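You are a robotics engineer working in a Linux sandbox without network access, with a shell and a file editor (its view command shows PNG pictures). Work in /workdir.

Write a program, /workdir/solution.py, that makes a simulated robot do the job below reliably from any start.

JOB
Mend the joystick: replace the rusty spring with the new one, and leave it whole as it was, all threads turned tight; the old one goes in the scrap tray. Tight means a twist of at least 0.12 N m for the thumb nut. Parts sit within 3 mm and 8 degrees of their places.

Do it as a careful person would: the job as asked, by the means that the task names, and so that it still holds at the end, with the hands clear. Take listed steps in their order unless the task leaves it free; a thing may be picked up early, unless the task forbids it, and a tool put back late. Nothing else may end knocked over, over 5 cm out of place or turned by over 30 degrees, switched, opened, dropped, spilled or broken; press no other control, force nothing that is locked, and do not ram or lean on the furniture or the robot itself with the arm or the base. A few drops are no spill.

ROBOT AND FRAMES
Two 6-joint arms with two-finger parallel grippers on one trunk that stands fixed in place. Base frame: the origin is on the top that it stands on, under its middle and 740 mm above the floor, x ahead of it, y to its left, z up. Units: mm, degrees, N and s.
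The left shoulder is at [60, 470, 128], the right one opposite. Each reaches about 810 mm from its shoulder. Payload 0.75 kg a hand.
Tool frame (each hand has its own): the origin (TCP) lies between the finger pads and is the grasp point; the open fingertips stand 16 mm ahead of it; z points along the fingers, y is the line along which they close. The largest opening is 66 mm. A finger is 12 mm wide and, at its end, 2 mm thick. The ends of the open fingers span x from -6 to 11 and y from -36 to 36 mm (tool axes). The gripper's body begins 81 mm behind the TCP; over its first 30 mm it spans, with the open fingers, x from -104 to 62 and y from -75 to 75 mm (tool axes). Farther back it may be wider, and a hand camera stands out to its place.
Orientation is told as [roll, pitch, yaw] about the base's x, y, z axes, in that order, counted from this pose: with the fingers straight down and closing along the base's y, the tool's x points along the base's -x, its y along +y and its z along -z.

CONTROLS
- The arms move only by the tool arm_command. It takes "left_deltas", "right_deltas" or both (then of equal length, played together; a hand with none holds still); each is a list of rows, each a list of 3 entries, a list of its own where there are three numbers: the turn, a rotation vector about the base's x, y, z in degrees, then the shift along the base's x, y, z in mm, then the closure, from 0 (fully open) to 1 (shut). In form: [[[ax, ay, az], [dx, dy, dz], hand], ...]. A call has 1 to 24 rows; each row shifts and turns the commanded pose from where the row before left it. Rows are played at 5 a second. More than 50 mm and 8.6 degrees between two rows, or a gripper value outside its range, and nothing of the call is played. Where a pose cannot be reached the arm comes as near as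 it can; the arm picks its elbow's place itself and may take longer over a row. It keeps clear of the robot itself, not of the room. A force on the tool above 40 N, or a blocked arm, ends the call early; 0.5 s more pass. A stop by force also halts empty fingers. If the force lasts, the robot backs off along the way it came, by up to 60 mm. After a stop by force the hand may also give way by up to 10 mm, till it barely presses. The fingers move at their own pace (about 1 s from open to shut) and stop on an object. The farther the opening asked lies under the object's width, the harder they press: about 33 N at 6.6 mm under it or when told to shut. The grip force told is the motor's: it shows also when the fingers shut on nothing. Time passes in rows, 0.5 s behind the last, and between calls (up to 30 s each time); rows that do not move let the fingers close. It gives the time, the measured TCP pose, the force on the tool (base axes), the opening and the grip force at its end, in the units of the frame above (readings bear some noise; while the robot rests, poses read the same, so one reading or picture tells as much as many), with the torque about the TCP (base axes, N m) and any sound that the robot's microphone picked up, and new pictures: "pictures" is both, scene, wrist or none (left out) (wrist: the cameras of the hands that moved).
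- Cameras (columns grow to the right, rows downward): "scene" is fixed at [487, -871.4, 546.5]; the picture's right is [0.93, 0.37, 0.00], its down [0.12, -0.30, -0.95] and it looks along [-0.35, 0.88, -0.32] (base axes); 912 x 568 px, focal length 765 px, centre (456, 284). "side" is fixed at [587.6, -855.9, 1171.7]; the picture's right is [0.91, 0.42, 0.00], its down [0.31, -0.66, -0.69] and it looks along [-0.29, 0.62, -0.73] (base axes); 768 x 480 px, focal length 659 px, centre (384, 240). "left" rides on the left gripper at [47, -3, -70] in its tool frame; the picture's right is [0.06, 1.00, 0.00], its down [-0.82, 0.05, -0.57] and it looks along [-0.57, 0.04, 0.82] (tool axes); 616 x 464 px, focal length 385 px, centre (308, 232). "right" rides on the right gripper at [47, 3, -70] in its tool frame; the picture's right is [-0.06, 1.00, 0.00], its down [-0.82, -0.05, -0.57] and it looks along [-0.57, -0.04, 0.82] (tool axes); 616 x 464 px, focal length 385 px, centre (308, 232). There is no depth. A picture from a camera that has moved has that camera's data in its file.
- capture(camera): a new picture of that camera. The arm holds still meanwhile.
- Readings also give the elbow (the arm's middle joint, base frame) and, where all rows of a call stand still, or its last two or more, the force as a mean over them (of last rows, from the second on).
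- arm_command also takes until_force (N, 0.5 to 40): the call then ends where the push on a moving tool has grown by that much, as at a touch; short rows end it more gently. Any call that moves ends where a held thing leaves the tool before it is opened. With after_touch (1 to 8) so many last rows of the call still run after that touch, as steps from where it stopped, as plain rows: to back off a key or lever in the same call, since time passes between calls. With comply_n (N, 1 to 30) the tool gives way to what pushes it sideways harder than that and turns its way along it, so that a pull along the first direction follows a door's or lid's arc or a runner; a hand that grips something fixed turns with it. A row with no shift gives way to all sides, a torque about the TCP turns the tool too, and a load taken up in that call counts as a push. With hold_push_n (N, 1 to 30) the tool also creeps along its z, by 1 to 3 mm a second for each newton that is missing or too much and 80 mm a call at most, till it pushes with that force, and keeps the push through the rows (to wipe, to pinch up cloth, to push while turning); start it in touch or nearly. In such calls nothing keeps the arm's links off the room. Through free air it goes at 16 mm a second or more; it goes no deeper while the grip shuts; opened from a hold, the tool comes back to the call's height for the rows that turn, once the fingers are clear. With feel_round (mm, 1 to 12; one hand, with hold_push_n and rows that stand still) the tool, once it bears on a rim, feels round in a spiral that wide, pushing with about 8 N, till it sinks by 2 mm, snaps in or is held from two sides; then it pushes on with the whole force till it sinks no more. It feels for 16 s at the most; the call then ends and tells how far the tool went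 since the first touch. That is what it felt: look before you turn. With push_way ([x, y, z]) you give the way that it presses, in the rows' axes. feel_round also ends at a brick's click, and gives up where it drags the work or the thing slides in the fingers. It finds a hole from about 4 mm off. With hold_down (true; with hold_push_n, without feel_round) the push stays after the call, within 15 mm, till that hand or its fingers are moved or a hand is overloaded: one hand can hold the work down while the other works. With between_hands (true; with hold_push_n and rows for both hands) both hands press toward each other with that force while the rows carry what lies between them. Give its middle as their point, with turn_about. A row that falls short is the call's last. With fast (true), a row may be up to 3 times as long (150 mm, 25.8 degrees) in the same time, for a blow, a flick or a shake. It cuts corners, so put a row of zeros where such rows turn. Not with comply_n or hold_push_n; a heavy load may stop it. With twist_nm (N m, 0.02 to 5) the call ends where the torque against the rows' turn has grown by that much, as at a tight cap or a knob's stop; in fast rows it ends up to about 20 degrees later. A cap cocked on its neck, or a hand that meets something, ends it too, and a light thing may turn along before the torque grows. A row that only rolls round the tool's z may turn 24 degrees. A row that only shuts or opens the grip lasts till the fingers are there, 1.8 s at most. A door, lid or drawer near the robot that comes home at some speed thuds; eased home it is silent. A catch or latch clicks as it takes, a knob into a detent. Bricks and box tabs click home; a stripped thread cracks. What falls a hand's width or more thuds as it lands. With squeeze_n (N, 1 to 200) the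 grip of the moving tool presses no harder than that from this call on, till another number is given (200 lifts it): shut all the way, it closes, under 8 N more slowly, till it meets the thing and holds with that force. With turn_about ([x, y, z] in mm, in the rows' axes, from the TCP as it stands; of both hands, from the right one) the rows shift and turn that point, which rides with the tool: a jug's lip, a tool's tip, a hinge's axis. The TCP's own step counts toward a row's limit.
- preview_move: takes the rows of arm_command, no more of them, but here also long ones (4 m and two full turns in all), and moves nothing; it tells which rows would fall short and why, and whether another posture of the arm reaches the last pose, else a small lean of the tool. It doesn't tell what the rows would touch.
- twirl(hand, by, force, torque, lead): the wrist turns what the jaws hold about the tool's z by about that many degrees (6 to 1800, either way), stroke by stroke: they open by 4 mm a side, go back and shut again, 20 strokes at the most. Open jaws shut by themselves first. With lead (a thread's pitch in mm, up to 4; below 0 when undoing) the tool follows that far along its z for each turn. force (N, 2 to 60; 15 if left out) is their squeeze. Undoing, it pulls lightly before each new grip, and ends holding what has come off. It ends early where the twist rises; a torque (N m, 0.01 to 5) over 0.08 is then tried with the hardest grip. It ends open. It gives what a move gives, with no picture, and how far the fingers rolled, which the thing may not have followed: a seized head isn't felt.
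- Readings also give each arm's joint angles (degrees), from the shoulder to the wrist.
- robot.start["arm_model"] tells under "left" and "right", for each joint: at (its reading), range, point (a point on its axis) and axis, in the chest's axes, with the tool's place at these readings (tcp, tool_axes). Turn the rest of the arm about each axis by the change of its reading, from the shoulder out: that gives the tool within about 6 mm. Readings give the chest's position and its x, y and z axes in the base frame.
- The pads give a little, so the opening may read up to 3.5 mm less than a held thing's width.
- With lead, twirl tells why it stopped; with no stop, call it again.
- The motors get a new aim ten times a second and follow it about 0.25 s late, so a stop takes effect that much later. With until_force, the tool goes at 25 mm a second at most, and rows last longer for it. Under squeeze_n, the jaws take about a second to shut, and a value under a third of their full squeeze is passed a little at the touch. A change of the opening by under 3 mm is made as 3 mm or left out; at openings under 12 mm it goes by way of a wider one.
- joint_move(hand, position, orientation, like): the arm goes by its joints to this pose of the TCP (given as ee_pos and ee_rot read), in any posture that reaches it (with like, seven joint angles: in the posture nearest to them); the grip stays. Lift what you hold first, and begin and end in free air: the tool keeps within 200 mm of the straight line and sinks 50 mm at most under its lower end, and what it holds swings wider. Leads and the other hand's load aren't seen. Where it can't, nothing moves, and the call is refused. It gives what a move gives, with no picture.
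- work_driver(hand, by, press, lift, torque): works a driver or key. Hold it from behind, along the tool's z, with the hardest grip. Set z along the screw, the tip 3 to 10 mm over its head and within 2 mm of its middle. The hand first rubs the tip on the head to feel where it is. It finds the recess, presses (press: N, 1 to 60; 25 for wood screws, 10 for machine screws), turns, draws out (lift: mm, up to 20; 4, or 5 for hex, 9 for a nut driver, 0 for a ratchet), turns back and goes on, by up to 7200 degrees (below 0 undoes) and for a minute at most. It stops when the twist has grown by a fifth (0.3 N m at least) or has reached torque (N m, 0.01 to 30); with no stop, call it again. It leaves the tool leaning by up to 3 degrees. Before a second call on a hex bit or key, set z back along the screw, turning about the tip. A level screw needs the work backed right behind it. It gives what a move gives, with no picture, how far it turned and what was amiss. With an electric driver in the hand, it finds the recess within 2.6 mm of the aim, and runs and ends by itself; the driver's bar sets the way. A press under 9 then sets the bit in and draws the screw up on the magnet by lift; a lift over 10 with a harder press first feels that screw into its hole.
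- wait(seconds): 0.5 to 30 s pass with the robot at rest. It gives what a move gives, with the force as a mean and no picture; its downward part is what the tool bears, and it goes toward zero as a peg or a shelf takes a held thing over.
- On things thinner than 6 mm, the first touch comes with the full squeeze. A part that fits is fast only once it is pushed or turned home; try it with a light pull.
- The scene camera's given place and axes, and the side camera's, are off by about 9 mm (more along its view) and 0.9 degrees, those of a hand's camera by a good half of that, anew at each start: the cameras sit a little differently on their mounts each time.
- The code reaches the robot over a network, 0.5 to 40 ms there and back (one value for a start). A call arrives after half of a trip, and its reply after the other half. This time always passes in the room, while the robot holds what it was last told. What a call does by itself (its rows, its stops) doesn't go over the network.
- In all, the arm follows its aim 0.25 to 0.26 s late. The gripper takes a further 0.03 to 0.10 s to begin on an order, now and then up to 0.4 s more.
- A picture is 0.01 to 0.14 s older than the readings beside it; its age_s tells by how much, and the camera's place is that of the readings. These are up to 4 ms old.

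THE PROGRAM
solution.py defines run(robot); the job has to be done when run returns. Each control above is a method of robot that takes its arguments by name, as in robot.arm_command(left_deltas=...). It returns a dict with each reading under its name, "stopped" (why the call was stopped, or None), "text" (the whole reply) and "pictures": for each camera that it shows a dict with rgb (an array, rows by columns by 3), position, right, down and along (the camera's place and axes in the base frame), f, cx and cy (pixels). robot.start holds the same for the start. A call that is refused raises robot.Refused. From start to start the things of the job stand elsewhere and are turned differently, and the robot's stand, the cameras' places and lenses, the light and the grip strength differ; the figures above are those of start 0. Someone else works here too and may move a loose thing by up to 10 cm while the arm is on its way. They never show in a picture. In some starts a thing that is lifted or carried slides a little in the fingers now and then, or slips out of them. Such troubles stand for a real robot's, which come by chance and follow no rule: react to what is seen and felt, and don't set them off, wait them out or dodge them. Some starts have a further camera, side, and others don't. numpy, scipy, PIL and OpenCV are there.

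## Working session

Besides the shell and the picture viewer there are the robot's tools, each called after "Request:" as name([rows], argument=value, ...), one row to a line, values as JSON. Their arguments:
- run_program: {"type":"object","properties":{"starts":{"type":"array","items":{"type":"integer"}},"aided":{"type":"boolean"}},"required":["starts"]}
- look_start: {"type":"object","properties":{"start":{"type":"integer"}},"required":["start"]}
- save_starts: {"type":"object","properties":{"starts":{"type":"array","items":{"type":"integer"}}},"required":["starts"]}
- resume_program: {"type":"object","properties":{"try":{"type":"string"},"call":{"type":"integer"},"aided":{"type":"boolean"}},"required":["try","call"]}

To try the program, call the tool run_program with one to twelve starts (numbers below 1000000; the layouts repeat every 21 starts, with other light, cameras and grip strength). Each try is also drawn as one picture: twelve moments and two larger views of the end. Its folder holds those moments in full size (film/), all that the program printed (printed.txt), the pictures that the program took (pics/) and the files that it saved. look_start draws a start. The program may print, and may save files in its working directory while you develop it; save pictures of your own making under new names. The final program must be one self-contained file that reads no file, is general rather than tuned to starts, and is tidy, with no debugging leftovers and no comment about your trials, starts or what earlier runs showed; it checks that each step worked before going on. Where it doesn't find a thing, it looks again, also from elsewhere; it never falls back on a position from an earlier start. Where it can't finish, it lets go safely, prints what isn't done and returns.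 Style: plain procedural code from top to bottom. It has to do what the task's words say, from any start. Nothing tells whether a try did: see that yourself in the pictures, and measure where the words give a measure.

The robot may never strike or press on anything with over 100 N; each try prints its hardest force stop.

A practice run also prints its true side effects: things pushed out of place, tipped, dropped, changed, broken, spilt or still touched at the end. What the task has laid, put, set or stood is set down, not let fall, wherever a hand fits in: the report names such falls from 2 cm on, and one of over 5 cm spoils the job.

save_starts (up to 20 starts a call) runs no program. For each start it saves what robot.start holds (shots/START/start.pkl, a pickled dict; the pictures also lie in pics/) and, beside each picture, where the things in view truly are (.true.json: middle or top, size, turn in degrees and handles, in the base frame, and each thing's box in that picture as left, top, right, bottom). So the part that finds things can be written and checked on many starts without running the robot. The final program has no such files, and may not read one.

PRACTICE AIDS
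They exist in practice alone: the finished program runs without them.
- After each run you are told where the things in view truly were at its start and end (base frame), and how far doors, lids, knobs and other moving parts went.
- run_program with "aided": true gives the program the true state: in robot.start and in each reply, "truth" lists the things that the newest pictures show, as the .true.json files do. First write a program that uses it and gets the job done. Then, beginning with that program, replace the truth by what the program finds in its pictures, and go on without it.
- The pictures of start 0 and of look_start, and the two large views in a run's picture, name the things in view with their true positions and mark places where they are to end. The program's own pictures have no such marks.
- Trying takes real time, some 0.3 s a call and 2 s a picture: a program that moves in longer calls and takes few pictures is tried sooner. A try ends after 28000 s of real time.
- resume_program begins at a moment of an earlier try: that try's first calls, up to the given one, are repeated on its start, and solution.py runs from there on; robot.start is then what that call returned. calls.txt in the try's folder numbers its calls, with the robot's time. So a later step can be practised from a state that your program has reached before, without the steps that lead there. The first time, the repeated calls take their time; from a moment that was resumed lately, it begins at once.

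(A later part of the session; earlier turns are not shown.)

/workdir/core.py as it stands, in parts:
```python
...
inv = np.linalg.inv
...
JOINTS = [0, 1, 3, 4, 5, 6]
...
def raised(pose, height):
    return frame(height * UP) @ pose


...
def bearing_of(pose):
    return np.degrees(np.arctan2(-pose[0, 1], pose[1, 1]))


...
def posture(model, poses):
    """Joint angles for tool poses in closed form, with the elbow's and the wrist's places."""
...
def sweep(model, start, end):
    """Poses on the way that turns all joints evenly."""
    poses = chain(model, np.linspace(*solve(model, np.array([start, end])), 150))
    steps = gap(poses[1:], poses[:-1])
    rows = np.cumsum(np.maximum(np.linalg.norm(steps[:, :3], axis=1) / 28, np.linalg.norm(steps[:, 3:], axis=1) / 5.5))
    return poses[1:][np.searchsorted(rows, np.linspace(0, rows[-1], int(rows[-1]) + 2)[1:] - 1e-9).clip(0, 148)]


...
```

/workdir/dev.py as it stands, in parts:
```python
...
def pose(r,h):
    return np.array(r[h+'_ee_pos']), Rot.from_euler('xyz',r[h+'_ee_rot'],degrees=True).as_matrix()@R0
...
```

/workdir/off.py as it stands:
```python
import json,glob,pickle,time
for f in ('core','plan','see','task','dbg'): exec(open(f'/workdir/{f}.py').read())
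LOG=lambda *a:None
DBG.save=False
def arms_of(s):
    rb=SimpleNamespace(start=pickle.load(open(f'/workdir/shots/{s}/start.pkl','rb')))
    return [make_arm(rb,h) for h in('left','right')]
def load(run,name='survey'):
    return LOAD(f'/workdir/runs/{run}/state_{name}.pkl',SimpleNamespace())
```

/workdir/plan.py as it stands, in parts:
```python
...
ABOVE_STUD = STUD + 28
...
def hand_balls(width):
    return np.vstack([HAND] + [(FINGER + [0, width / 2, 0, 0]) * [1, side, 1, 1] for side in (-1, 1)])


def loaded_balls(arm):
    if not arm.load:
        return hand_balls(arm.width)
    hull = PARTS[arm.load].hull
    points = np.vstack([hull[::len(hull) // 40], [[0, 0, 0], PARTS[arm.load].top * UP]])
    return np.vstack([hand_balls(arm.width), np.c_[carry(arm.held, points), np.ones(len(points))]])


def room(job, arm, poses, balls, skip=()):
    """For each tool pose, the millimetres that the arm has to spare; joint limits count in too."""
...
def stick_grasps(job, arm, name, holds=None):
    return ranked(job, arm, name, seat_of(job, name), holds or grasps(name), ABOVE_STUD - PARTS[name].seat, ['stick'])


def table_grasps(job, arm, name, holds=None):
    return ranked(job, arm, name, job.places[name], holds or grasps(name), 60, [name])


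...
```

View /workdir/tmp/m.png

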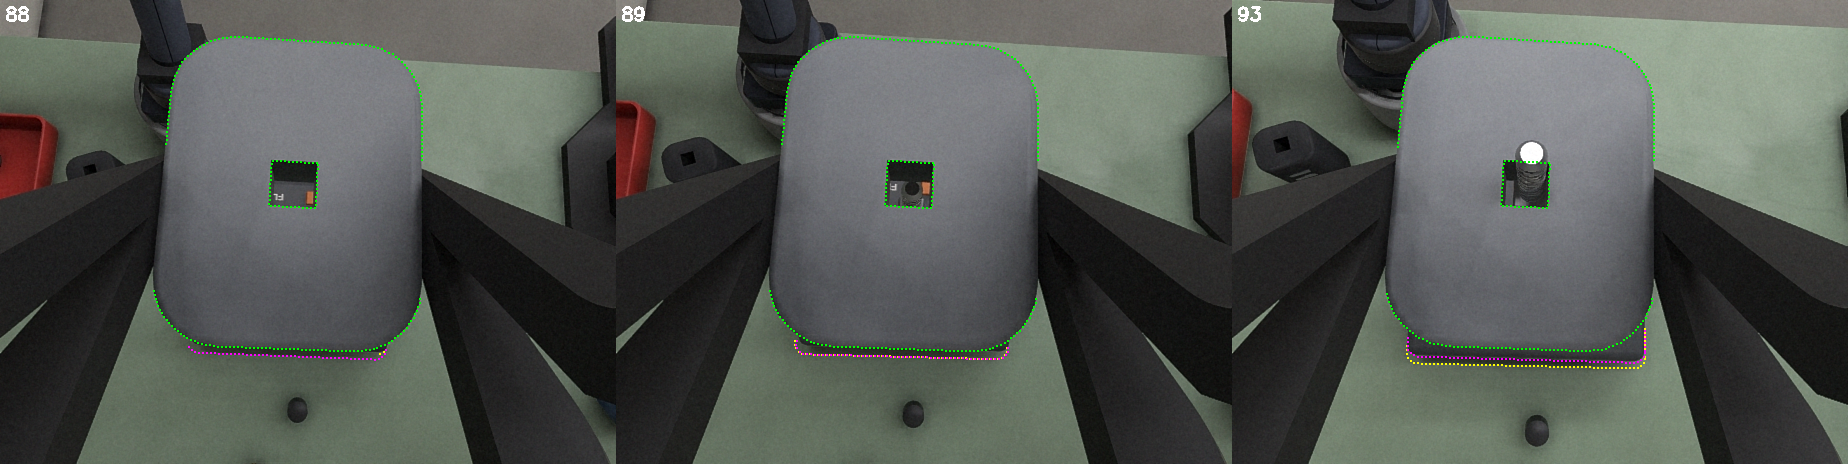

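```bash
cd /workdir && for s in 0 3 5; do echo "--- $s"; grep -v "down\|  up\|pull" runs/030_start$s/log.txt | tail -22 | grep -v "~~\|\^\^" | sed 's/  */ /g' | cut -c1-150; done; for s in 0 3 5; do grep -A12 "closed on cap" runs/030_start$s/log.txt | grep "pull\|!!" | sed 's/  */ /g'| cut -c1-120; done
```

```text
--- 0
[l c450 v67 t646] stick q [0.73, 0.73] [-0.4 0.6 -1.7 -0.2 0.1 0.1]
[l c457 v67 t653] closed on old spring width 28.8 miss [ 0.3 -0.4 0.7 -0.1 -0.1 0.1] F [-4.7 7.2 0.1]
[l c463 v68 t658] hold old spring q [0.68, 0.68] [-0.9 -0.4 -1.6 -0.1 -0.1 0. ]
[l c463 v68 t658] stick q [0.81, 0.81] [-0. 0.1 -1.7 -0.1 0.1 -0. ]
[l c476 v69 t681] hold old spring q [0.98, 0.98] [-0. -0.1 -0.2 -0.2 0.1 0. ]
[l c476 v69 t681] spot tray q [0.92, 0.91] [-2.5 -0.4 -2.4 -0. -0.3 0.7]
[l c483 v69 t691] ===== install new spring
CHECKPOINT install_newspring call 483
Traceback (most recent call last):
 File "solution.py", line 1440, in run
 step(job, name)
 File "solution.py", line 1373, in install
 arm = fetch(job, name)
 File "solution.py", line 1358, in fetch
 if holds and pick(job, arm, name, holds if PARTS[name].keyed else None):
 File "solution.py", line 1072, in pick
 hold = travel_to_first(job, arm, choices, lambda hold: raised(place @ hold, 50))
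 File "solution.py", line 639, in travel_to_first
 raise Trouble('the %s arm has no clear way to its next place' % arm.hand)
<run_path>.Trouble: the left arm has no clear way to its next place
--- 3
[r c447 v67 t634] spot tray q [0.64, 0.9] [-4.2 4.1 -0.1 0.3 0.2 0.5]
[l c454 v67 t585] ===== install new spring
CHECKPOINT install_newspring call 454
[l c464 v68 t662] spot new spring q [0.35, 0.59] [ 0.7 1.9 -2.3 -0.1 0.1 0. ]
[l c474 v68 t671] closed on new spring width 0.0 miss [ 1.3 -1. -23.3 -0.3 -0.1 0. ] F [-0.3 -0.1 2.4]
Traceback (most recent call last):
 File "solution.py", line 1440, in run
 step(job, name)
 File "solution.py", line 1373, in install
 arm = fetch(job, name)
 File "solution.py", line 1358, in fetch
 if holds and pick(job, arm, name, holds if PARTS[name].keyed else None):
 File "solution.py", line 1072, in pick
 hold = travel_to_first(job, arm, choices, lambda hold: raised(place @ hold, 50))
 File "solution.py", line 637, in travel_to_first
 if travel(job, arm, target(choice)):
 File "solution.py", line 629, in travel
 raise Trouble('the %s arm was held up on its way' % arm.hand)
<run_path>.Trouble: the left arm was held up on its way
--- 5
[l c632 v87 t933] stick q [0.86, 0.86] [ 0.5 -0.3 -1.1 -0. 0.4 0.1]
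[l c632 v87 t933] inspect collar q 0.62 [ 0.2 0. 0.2 0.4 0.1 -0.1]
[l c633 v87 t936] ===== install rest
CHECKPOINT install_rest call 633
[l c642 v88 t955] spot rest q [0.96, 0.96] [-0.1 0.3 -2.3 0.6 -0.2 0.1]
[l c645 v88 t960] closed on rest width 54.8 miss [ 0.5 0. 1.2 -0.1 -0.1 -0. ] F [-3.6 6.7 4.1]
[l c647 v89 t961] hold rest q [0.95, 0.95] [ 0. -0.9 -1.3 -0.1 -0. -0. ]
Traceback (most recent call last):
 File "solution.py", line 1440, in run
 step(job, name)
 File "solution.py", line 1374, in install
 put_on(job, arm)
 File "solution.py", line 1284, in put_on
 turn = come_over_stick(job, arm, name, [upright((0, 0, 0), yaw) @ before for yaw in yaws]) @ inv(before)
 File "solution.py", line 1124, in come_over_stick
 hold = travel_to_first(job, arm, stick_grasps(job, arm, name, holds), lambda hold: raised(before, ABOVE_STUD) @ hold)
 File "solution.py", line 639, in travel_to_first
 raise Trouble('the %s arm has no clear way to its next place' % arm.hand)
<run_path>.Trouble: the left arm has no clear way to its next place
[l c118 v25 t191] pull 0.1 lead [ 2.8 -0.2 15.7] F [ -2.8 9. -13.7]
[l c119 v25 t192] pull 0.1 lead [ 3. -0.8 16.5] F [ -3.1 10.7 -13.4]
[l c120 v25 t193] pull 0.2 lead [ 3. -0.9 18. ] F [ -2.7 11.4 -15.8]
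[l c121 v25 t194] pull 0.2 lead [ 3. -1. 19.9] F [ -2.4 11.3 -17.7]
[l c122 v25 t195] !! ['heard: pop'] [153.7 91.8 263. ] [-1.4 4. -5.3]
[l c122 v25 t195] pull 5.4 lead [ 2.5 -0.3 16.3] F [-1.4 4. -5.3]
[l c123 v25 t196] pull 11.9 lead [ 2.2 0.1 13.7] F [-1.9 5.8 -6.3]
[l c111 v23 t178] pull 0.0 lead [ 2.4 -3.4 12. ] F [-2.4 6.2 -9.5]
[l c112 v23 t179] pull 0.1 lead [ 2.4 -3.7 14.1] F [ -0.5 7.3 -10.5]
[l c113 v23 t180] pull 0.1 lead [ 2.5 -3.8 16.4] F [ -1.9 6.2 -12.8]
[l c114 v23 t181] !! ['heard: pop'] [100.9 147.8 265.1] [-1.2 3.5 -4.6]
[l c114 v23 t181] pull 7.0 lead [ 2.6 -3.1 11.7] F [-1.2 3.5 -4.6]
[l c115 v23 t182] pull 13.7 lead [ 2.5 -2.9 9.6] F [-0.5 4.3 -4.7]
[l c122 v25 t195] pull 0.1 lead [ 1.4 -1.9 13.8] F [ -2. 9.5 -13.8]
[l c123 v25 t196] pull 0.1 lead [ 1.5 -2.1 15.3] F [ -1.9 12.2 -16.4]
[l c124 v25 t197] pull 0.2 lead [ 1.4 -2. 17.7] F [ -3.2 13.7 -18.8]
[l c125 v25 t198] pull 0.1 lead [ 1.3 -1.9 19.2] F [ -2. 12.4 -21. ]
[l c126 v25 t199] pull 0.2 lead [ 1.4 -1.9 21.2] F [ -3.2 14.8 -22.6]
[l c127 v25 t200] pull 0.2 lead [ 1.4 -2. 23.1] F [ -3.3 15.1 -25.5]
[l c128 v25 t200] pull 0.3 lead [ 1.4 -1.9 25.3] F [ -3.6 17. -27.4]
[l c129 v25 t201] !! ['heard: pop'] [154.1 46.9 270.1] [-0.2 0.9 -4.1]
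[l c129 v25 t201] pull 13.2 lead [ 0.8 -0.4 14.3] F [-0.2 0.9 -4.1]
```

```bash
cd /workdir && cat > tmp/d1.py <<'EOF'
exec(open('/workdir/off.py').read())
job=load('030_start3','install_newspring'); L=job.arms[0]
g=table_grasps(job,L,'new spring'); P=job.places['new spring']
print([(round(bearing_of(P@h)), room(job,L,P@h,hand_balls(52),['new spring']).round(), posture(L.model,P@h)[0]) for h in g])
c=pickle.load(open('runs/030_start3/log.pkl','rb'))
for x in c[-19:]:
    print(x['pose'][:3,3], x['aim'][:3,3], x['left_ft_force'], np.array(x['left_joint angles'])[JOINTS], [l[:150] for l in x['text'].split('\n') if not l.startswith(('left_','right_','chest','time_s'))])
job=load('030_start0','install_newspring'); L=job.arms[0]
g=table_grasps(job,L,'new spring'); P=job.places['new spring']
print('start', L.pose[:3,3], posture(L.model,L.pose)[0], room(job,L,L.pose,hand_balls(52)))
for h in g: 
    print(round(bearing_of(P@h)), room(job,L,raised(P@h,50),hand_balls(52)).round(), posture(L.model,P@h)[0], [room(job,L,raised(P@h,z),hand_balls(52)).round() for z in (80,120,170,230,290)])
c=pickle.load(open('runs/030_start5/log.pkl','rb')); job=load('030_start5','install_rest'); L=job.arms[0]; p=c[-1]['pose']
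print('start5', posture(L.model,p)[0], [room(job,L,raised(p,z),hand_balls(56),['rest']).round() for z in (0,30,80,120,170,230,290)])
EOF
python3 tmp/d1.py | sed 's/  */ /g; s/np.float64//g'
```

```text
[(40, (9.0), array([ 30.3, -5.2, 156.6, 50. , 58.7, 31.9]))]
[101.9 292.3 74.7] [100.4 284.3 254.6] [-0.1, 1.3, 2.7] [ 31.3 -18.9 154.4 46. 68. 42.6] ["left joints allow a turn about the tool's z of: [210.0, -20.0]"]
[103.7 292.8 73.9] [101.7 286.2 70.5] [-4.3, 2.5, 0.7] [ 30.1 -17.9 154.4 46.3 68.5 41.4] ["left joints allow a turn about the tool's z of: [210.0, -20.0]"]
[105.5 294.5 49.3] [109.4 284.1 73.2] [1.7, -1.6, 3.8] [ 29.4 -12.3 156.4 48.3 63.1 35.3] ["left hand out of reach, approached as far as the arm can: row 5 (row 5: the arm would meet the robot's body; short by 7.0 mm and 0.0 degrees)", "left joints allow a turn about the tool's z of: [0.0, -20.0]"]
[105.5 294.5 49.3] [108.2 290. 28.5] [0.7, -0.8, 3.7] [ 29.4 -12.3 156.4 48.3 63.1 35.3] ["left hand out of reach, approached as far as the arm can: row 1 (row 1: the arm would meet the robot's body; short by 6.0 mm and 0.0 degrees)", "left joints allow a turn about the tool's z of: [0.0, -20.0]"]
[105.5 294.5 49.2] [107.6 292.2 11.6] [1.0, -0.6, 3.6] [ 29.4 -12.3 156.4 48.3 63.1 35.3] ["left hand out of reach, approached as far as the arm can: row 1 (row 1: the arm would meet the robot's body; short by 6.0 mm and 0.0 degrees)", "left joints allow a turn about the tool's z of: [0.0, -20.0]"]
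[105.5 294.5 49.2] [105.7 296.4 -5.4] [0.7, -1.0, 3.6] [ 29.4 -12.3 156.4 48.3 63.1 35.3] ["left hand out of reach, approached as far as the arm can: row 1 (row 1: the arm would meet the robot's body; short by 6.0 mm and 0.0 degrees)", "left joints allow a turn about the tool's z of: [0.0, -20.0]"]
[105. 294.9 48.9] [102.3 302.5 -22.1] [0.8, -1.5, 4.2] [ 29.4 -12.3 156.5 48.3 63. 35.2] ["left hand out of reach, approached as far as the arm can: row 1 (row 1: the arm would meet the robot's body; short by 4.0 mm and 0.0 degrees)", "left joints allow a turn about the tool's z of: [0.0, -20.0]"]
[105. 294.8 48.7] [ 94.5 315.1 -46.2] [0.0, -0.8, 4.3] [ 29.4 -12.1 156.5 48.3 62.9 35.1] ["left hand out of reach, approached as far as the arm can: row 1 (row 1: the arm would meet the robot's body; short by 5.0 mm and 1.0 degrees)", "left joints allow a turn about the tool's z of: [0.0, -20.0]"]
[105. 294.8 48.7] [ 83.9 331.8 -68.3] [0.5, -0.3, 3.9] [ 29.4 -12.1 156.5 48.3 62.9 35.1] ["left hand out of reach, approached as far as the arm can: row 1 (row 1: the arm would meet the robot's body; short by 5.0 mm and 1.0 degrees)", "left joints allow a turn about the tool's z of: [0.0, -20.0]"]
[105. 294.8 48.7] [ 70.1 352.5 -87.2] [0.9, -1.2, 3.7] [ 29.4 -12.1 156.5 48.3 62.9 35.1] ["left hand out of reach, approached as far as the arm can: row 1 (row 1: the arm would meet the robot's body; short by 6.0 mm and 1.0 degrees)", "left joints allow a turn about the tool's z of: [0.0, -20.0]"]
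[104.9 294.9 48.5] [ 53.6 377. -101.8] [0.8, -0.5, 2.5] [ 29.4 -12.1 156.5 48.3 62.9 35.1] ["left hand out of reach, approached as far as the arm can: row 1 (row 1: the arm would meet the robot's body; short by 4.0 mm and 1.0 degrees)", "left joints allow a turn about the tool's z of: [0.0, -20.0]"]
[104.8 295.2 48.2] [ 34.9 404.7 -111.3] [-0.3, -0.1, 2.4] [ 29.4 -12. 156.5 48.2 62.9 35.1] ["left joints allow a turn about the tool's z of: [0.0, -20.0]"]
[104.4 295.7 47.7] [ 34.9 404.7 -111.3] [2.4, -3.0, -1.4] [ 29.4 -12. 156.6 48.2 62.9 35.1] ["left joints allow a turn about the tool's z of: [0.0, -20.0]"]
[104.4 295.7 47.7] [ 34.9 404.7 -111.3] [2.9, -3.5, -0.9] [ 29.4 -12. 156.6 48.2 62.9 35.1] ["left hand out of reach, approached as far as the arm can: row 1 (row 1: the arm would meet the robot's body; short by 19.0 mm and 3.0 degrees)", "left joints allow a turn about the tool's z of: [0.0, -20.0]"]
[121. 268.8 59.2] [ 65.4 366.9 -105.4] [-4.1, 3.3, 1.3] [ 30.5 -11.1 154.1 54.7 62. 34.6] ["left joints allow a turn about the tool's z of: [210.0, -30.0]"]
[111.7 263.9 85.3] [ 86.6 337.1 -90. ] [-2.4, 0.6, -4.1] [ 30.6 -13.9 152.5 55.2 69. 36. ] ["left joints allow a turn about the tool's z of: [210.0, -140.0]"]
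[111.7 263.9 85.3] [ 78.9 333.1 -61.5] [-1.0, -0.2, -4.1] [ 30.6 -13.9 152.5 55.2 69. 36. ] ["left joints allow a turn about the tool's z of: [210.0, -140.0]"]
[111.7 263.9 85.3] [ 78.9 333.1 -61.5] [-0.6, -0.2, -4.0] [ 30.6 -13.9 152.5 55.2 69. 36. ] ["left joints allow a turn about the tool's z of: [210.0, -140.0]"]
[187.5 194.5 172.4] [ 78.9 333.1 -61.5] [-0.9, -2.4, -4.6] [ 31.2 -10.7 132.6 62.6 74.9 47.3] ["left joints allow a turn about the tool's z of: [220.0, -120.0]"]
start [212.9 403.5 77.4] [ -7.4 -3.7 138.4 25.6 83.6 26.7] 22.0
70 34.0 [ 64.2 49.7 61.4 45. 44.7 108.1] [(40.0), (41.0), (30.0), (-282.0), (-282.0)]
80 25.0 [ 66.3 46.1 68.3 42.8 34.5 117. ] [(30.0), (43.0), (43.0), (54.0), (-282.0)]
60 20.0 [ 62.6 54.8 51.4 44.9 56. 102.4] [(17.0), (16.0), (-195.0), (-282.0), (-282.0)]
start5 [ 61.9 53.2 54.2 42.8 50.2 109.9] [(31.0), (26.0), (21.0), (22.0), (26.0), (-268.0), (-268.0)]
```

```bash
cd /workdir && cat > tmp/d1.py <<'EOF'
exec(open('/workdir/off.py').read())
c=pickle.load(open('runs/030_start5/log.pkl','rb')); job=load('030_start5','install_rest'); L=job.arms[0]; p=c[-1]['pose']
L.pose=p; L.load='rest'; L.held=inv(p)@raised(job.places.pop('rest'),25); L.width=55
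print(bearing_of(inv(L.held)), {k:v[:2,3].round().tolist() for k,v in job.places.items()})
h=stick_grasps(job,L,'rest',[inv(L.held)]); print(len(h))
end=raised(job.places['joystick'],ABOVE_STUD)@inv(L.held); balls=loaded_balls(L)
print(room(job,L,np.array([p,end]),balls), posture(L.model,end)[0])
for up in (0,70,120,180):
  for down in (0,70):
    s=sweep(L.model,raised(p,up),raised(end,down)); print(up,down,room(job,L,s,balls).round())
print([ (round(bearing_of(job.places['joystick']@g))) for g in stick_grasps(job,L,'rest')])
EOF
python3 tmp/d1.py | sed 's/  */ /g; s/np.float64//g'
```

```text
89.85020170972413 {'joystick': [153.0, 50.0], 'tray': [80.0, -248.0], 'cap': [60.0, -108.0], 'nut': [275.0, 36.0], 'head': [23.0, 144.0], 'grip': [203.0, 397.0], 'old spring': [68.0, -247.0]}
1
[30.6 14.5] [ 60.5 26.8 53.4 41.7 118.2 74.6]
0 0 [26. 22. 18. 14. 18. 23. 34. 36. 22. 11. -3. -4. 15.]
0 70 [ 24. 22. 21. 17. 22. 21. 27. 33. 41. 44. 41. 26. -21. -73. -174.]
70 0 [21. 23. 22. 24. 28. 39. 44. 31. 19. 8. -6. -3. 15.]
70 70 [ 21. 22. 22. 28. 33. 44. 53. 49. 45. 18. -26. -72. -174.]
120 0 [21. 29. 31. 35. 44. 50. 42. 29. 19. 8. -6. -2. 15.]
120 70 [ 25. 27. 33. 42. 47. 55. 56. 47. 15. -18. -48. -81. -174.]
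180 0 [-62. -11. 38. 45. 49. 53. 54. 42. 33. 20. 8. -6. 3. 15.]
180 70 [-113. -113. -113. -112. -112. -112. -112. -111. -111. -111. -111. -111. -174.]
[0]
```

```bash
cd /workdir && python3 - <<'EOF'
import glob,cv2,numpy as np
ims=[]
for run,v,k in (('030_start1',70,1),('030_start1',71,1),('030_start1',74,0),('030_start1',75,1),('030_start3',68,1),('030_start5',70,1)):
    f=sorted(glob.glob(f'runs/{run}/o{v:03d}_*.png'))[k]; a=cv2.imread(f); m=(a==(0,0,255)).all(2); y,x=np.nonzero(m); cx,cy=int((x.min()+x.max())/2),int((y.min()+y.max())/2); r=max(np.ptp(x),np.ptp(y))*2//3
    a=cv2.copyMakeBorder(a,200,200,200,200,0)[cy+200-r:cy+200+r,cx+200-r:cx+200+r]; ims.append(cv2.resize(a,(450,450),interpolation=cv2.INTER_CUBIC))
cv2.imwrite('tmp/m.png',np.vstack([np.hstack(ims[:3]),np.hstack(ims[3:])]))
EOF
grep "new spring" runs/030_start5/log.txt | sed 's/  */ /g' | cut -c1-130
```

```text
[l c97 v23 t119] ===== make_room new spring
[l c470 v69 t644] ===== install new spring
[l c480 v70 t714] spot new spring q [0.56, 0.7] [-1.7 -1.5 -2.2 0. 0.3 0. ]
[l c486 v70 t722] closed on new spring width 28.4 miss [-0.4 -0.4 0.2 -0.3 0.2 -0.2] F [-0.4 -1.3 4.4]
[l c488 v71 t724] hold new spring q [0.77, 0.77] [ 0.1 0.1 -1.1 -0.7 0. 0. ]
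[l c495 v72 t738] hold new spring q [0.71, 0.73] [ 0.1 0.2 0.3 1.4 -0. 0. ]
[l c497 v73 t740] hold new spring q [0.78, 0.78] [-0. 0. -0.2 0.1 -0.1 0. ]
[l c513 v74 t762] hold new spring q [0.56, 0.56] [ 0.2 -1. -0.6 -2.3 0. 0. ]
[l c522 v75 t771] inspect new spring q 0.61 [ 1.1 -1.4 -0.1 0.1 0.3 0.1]
```

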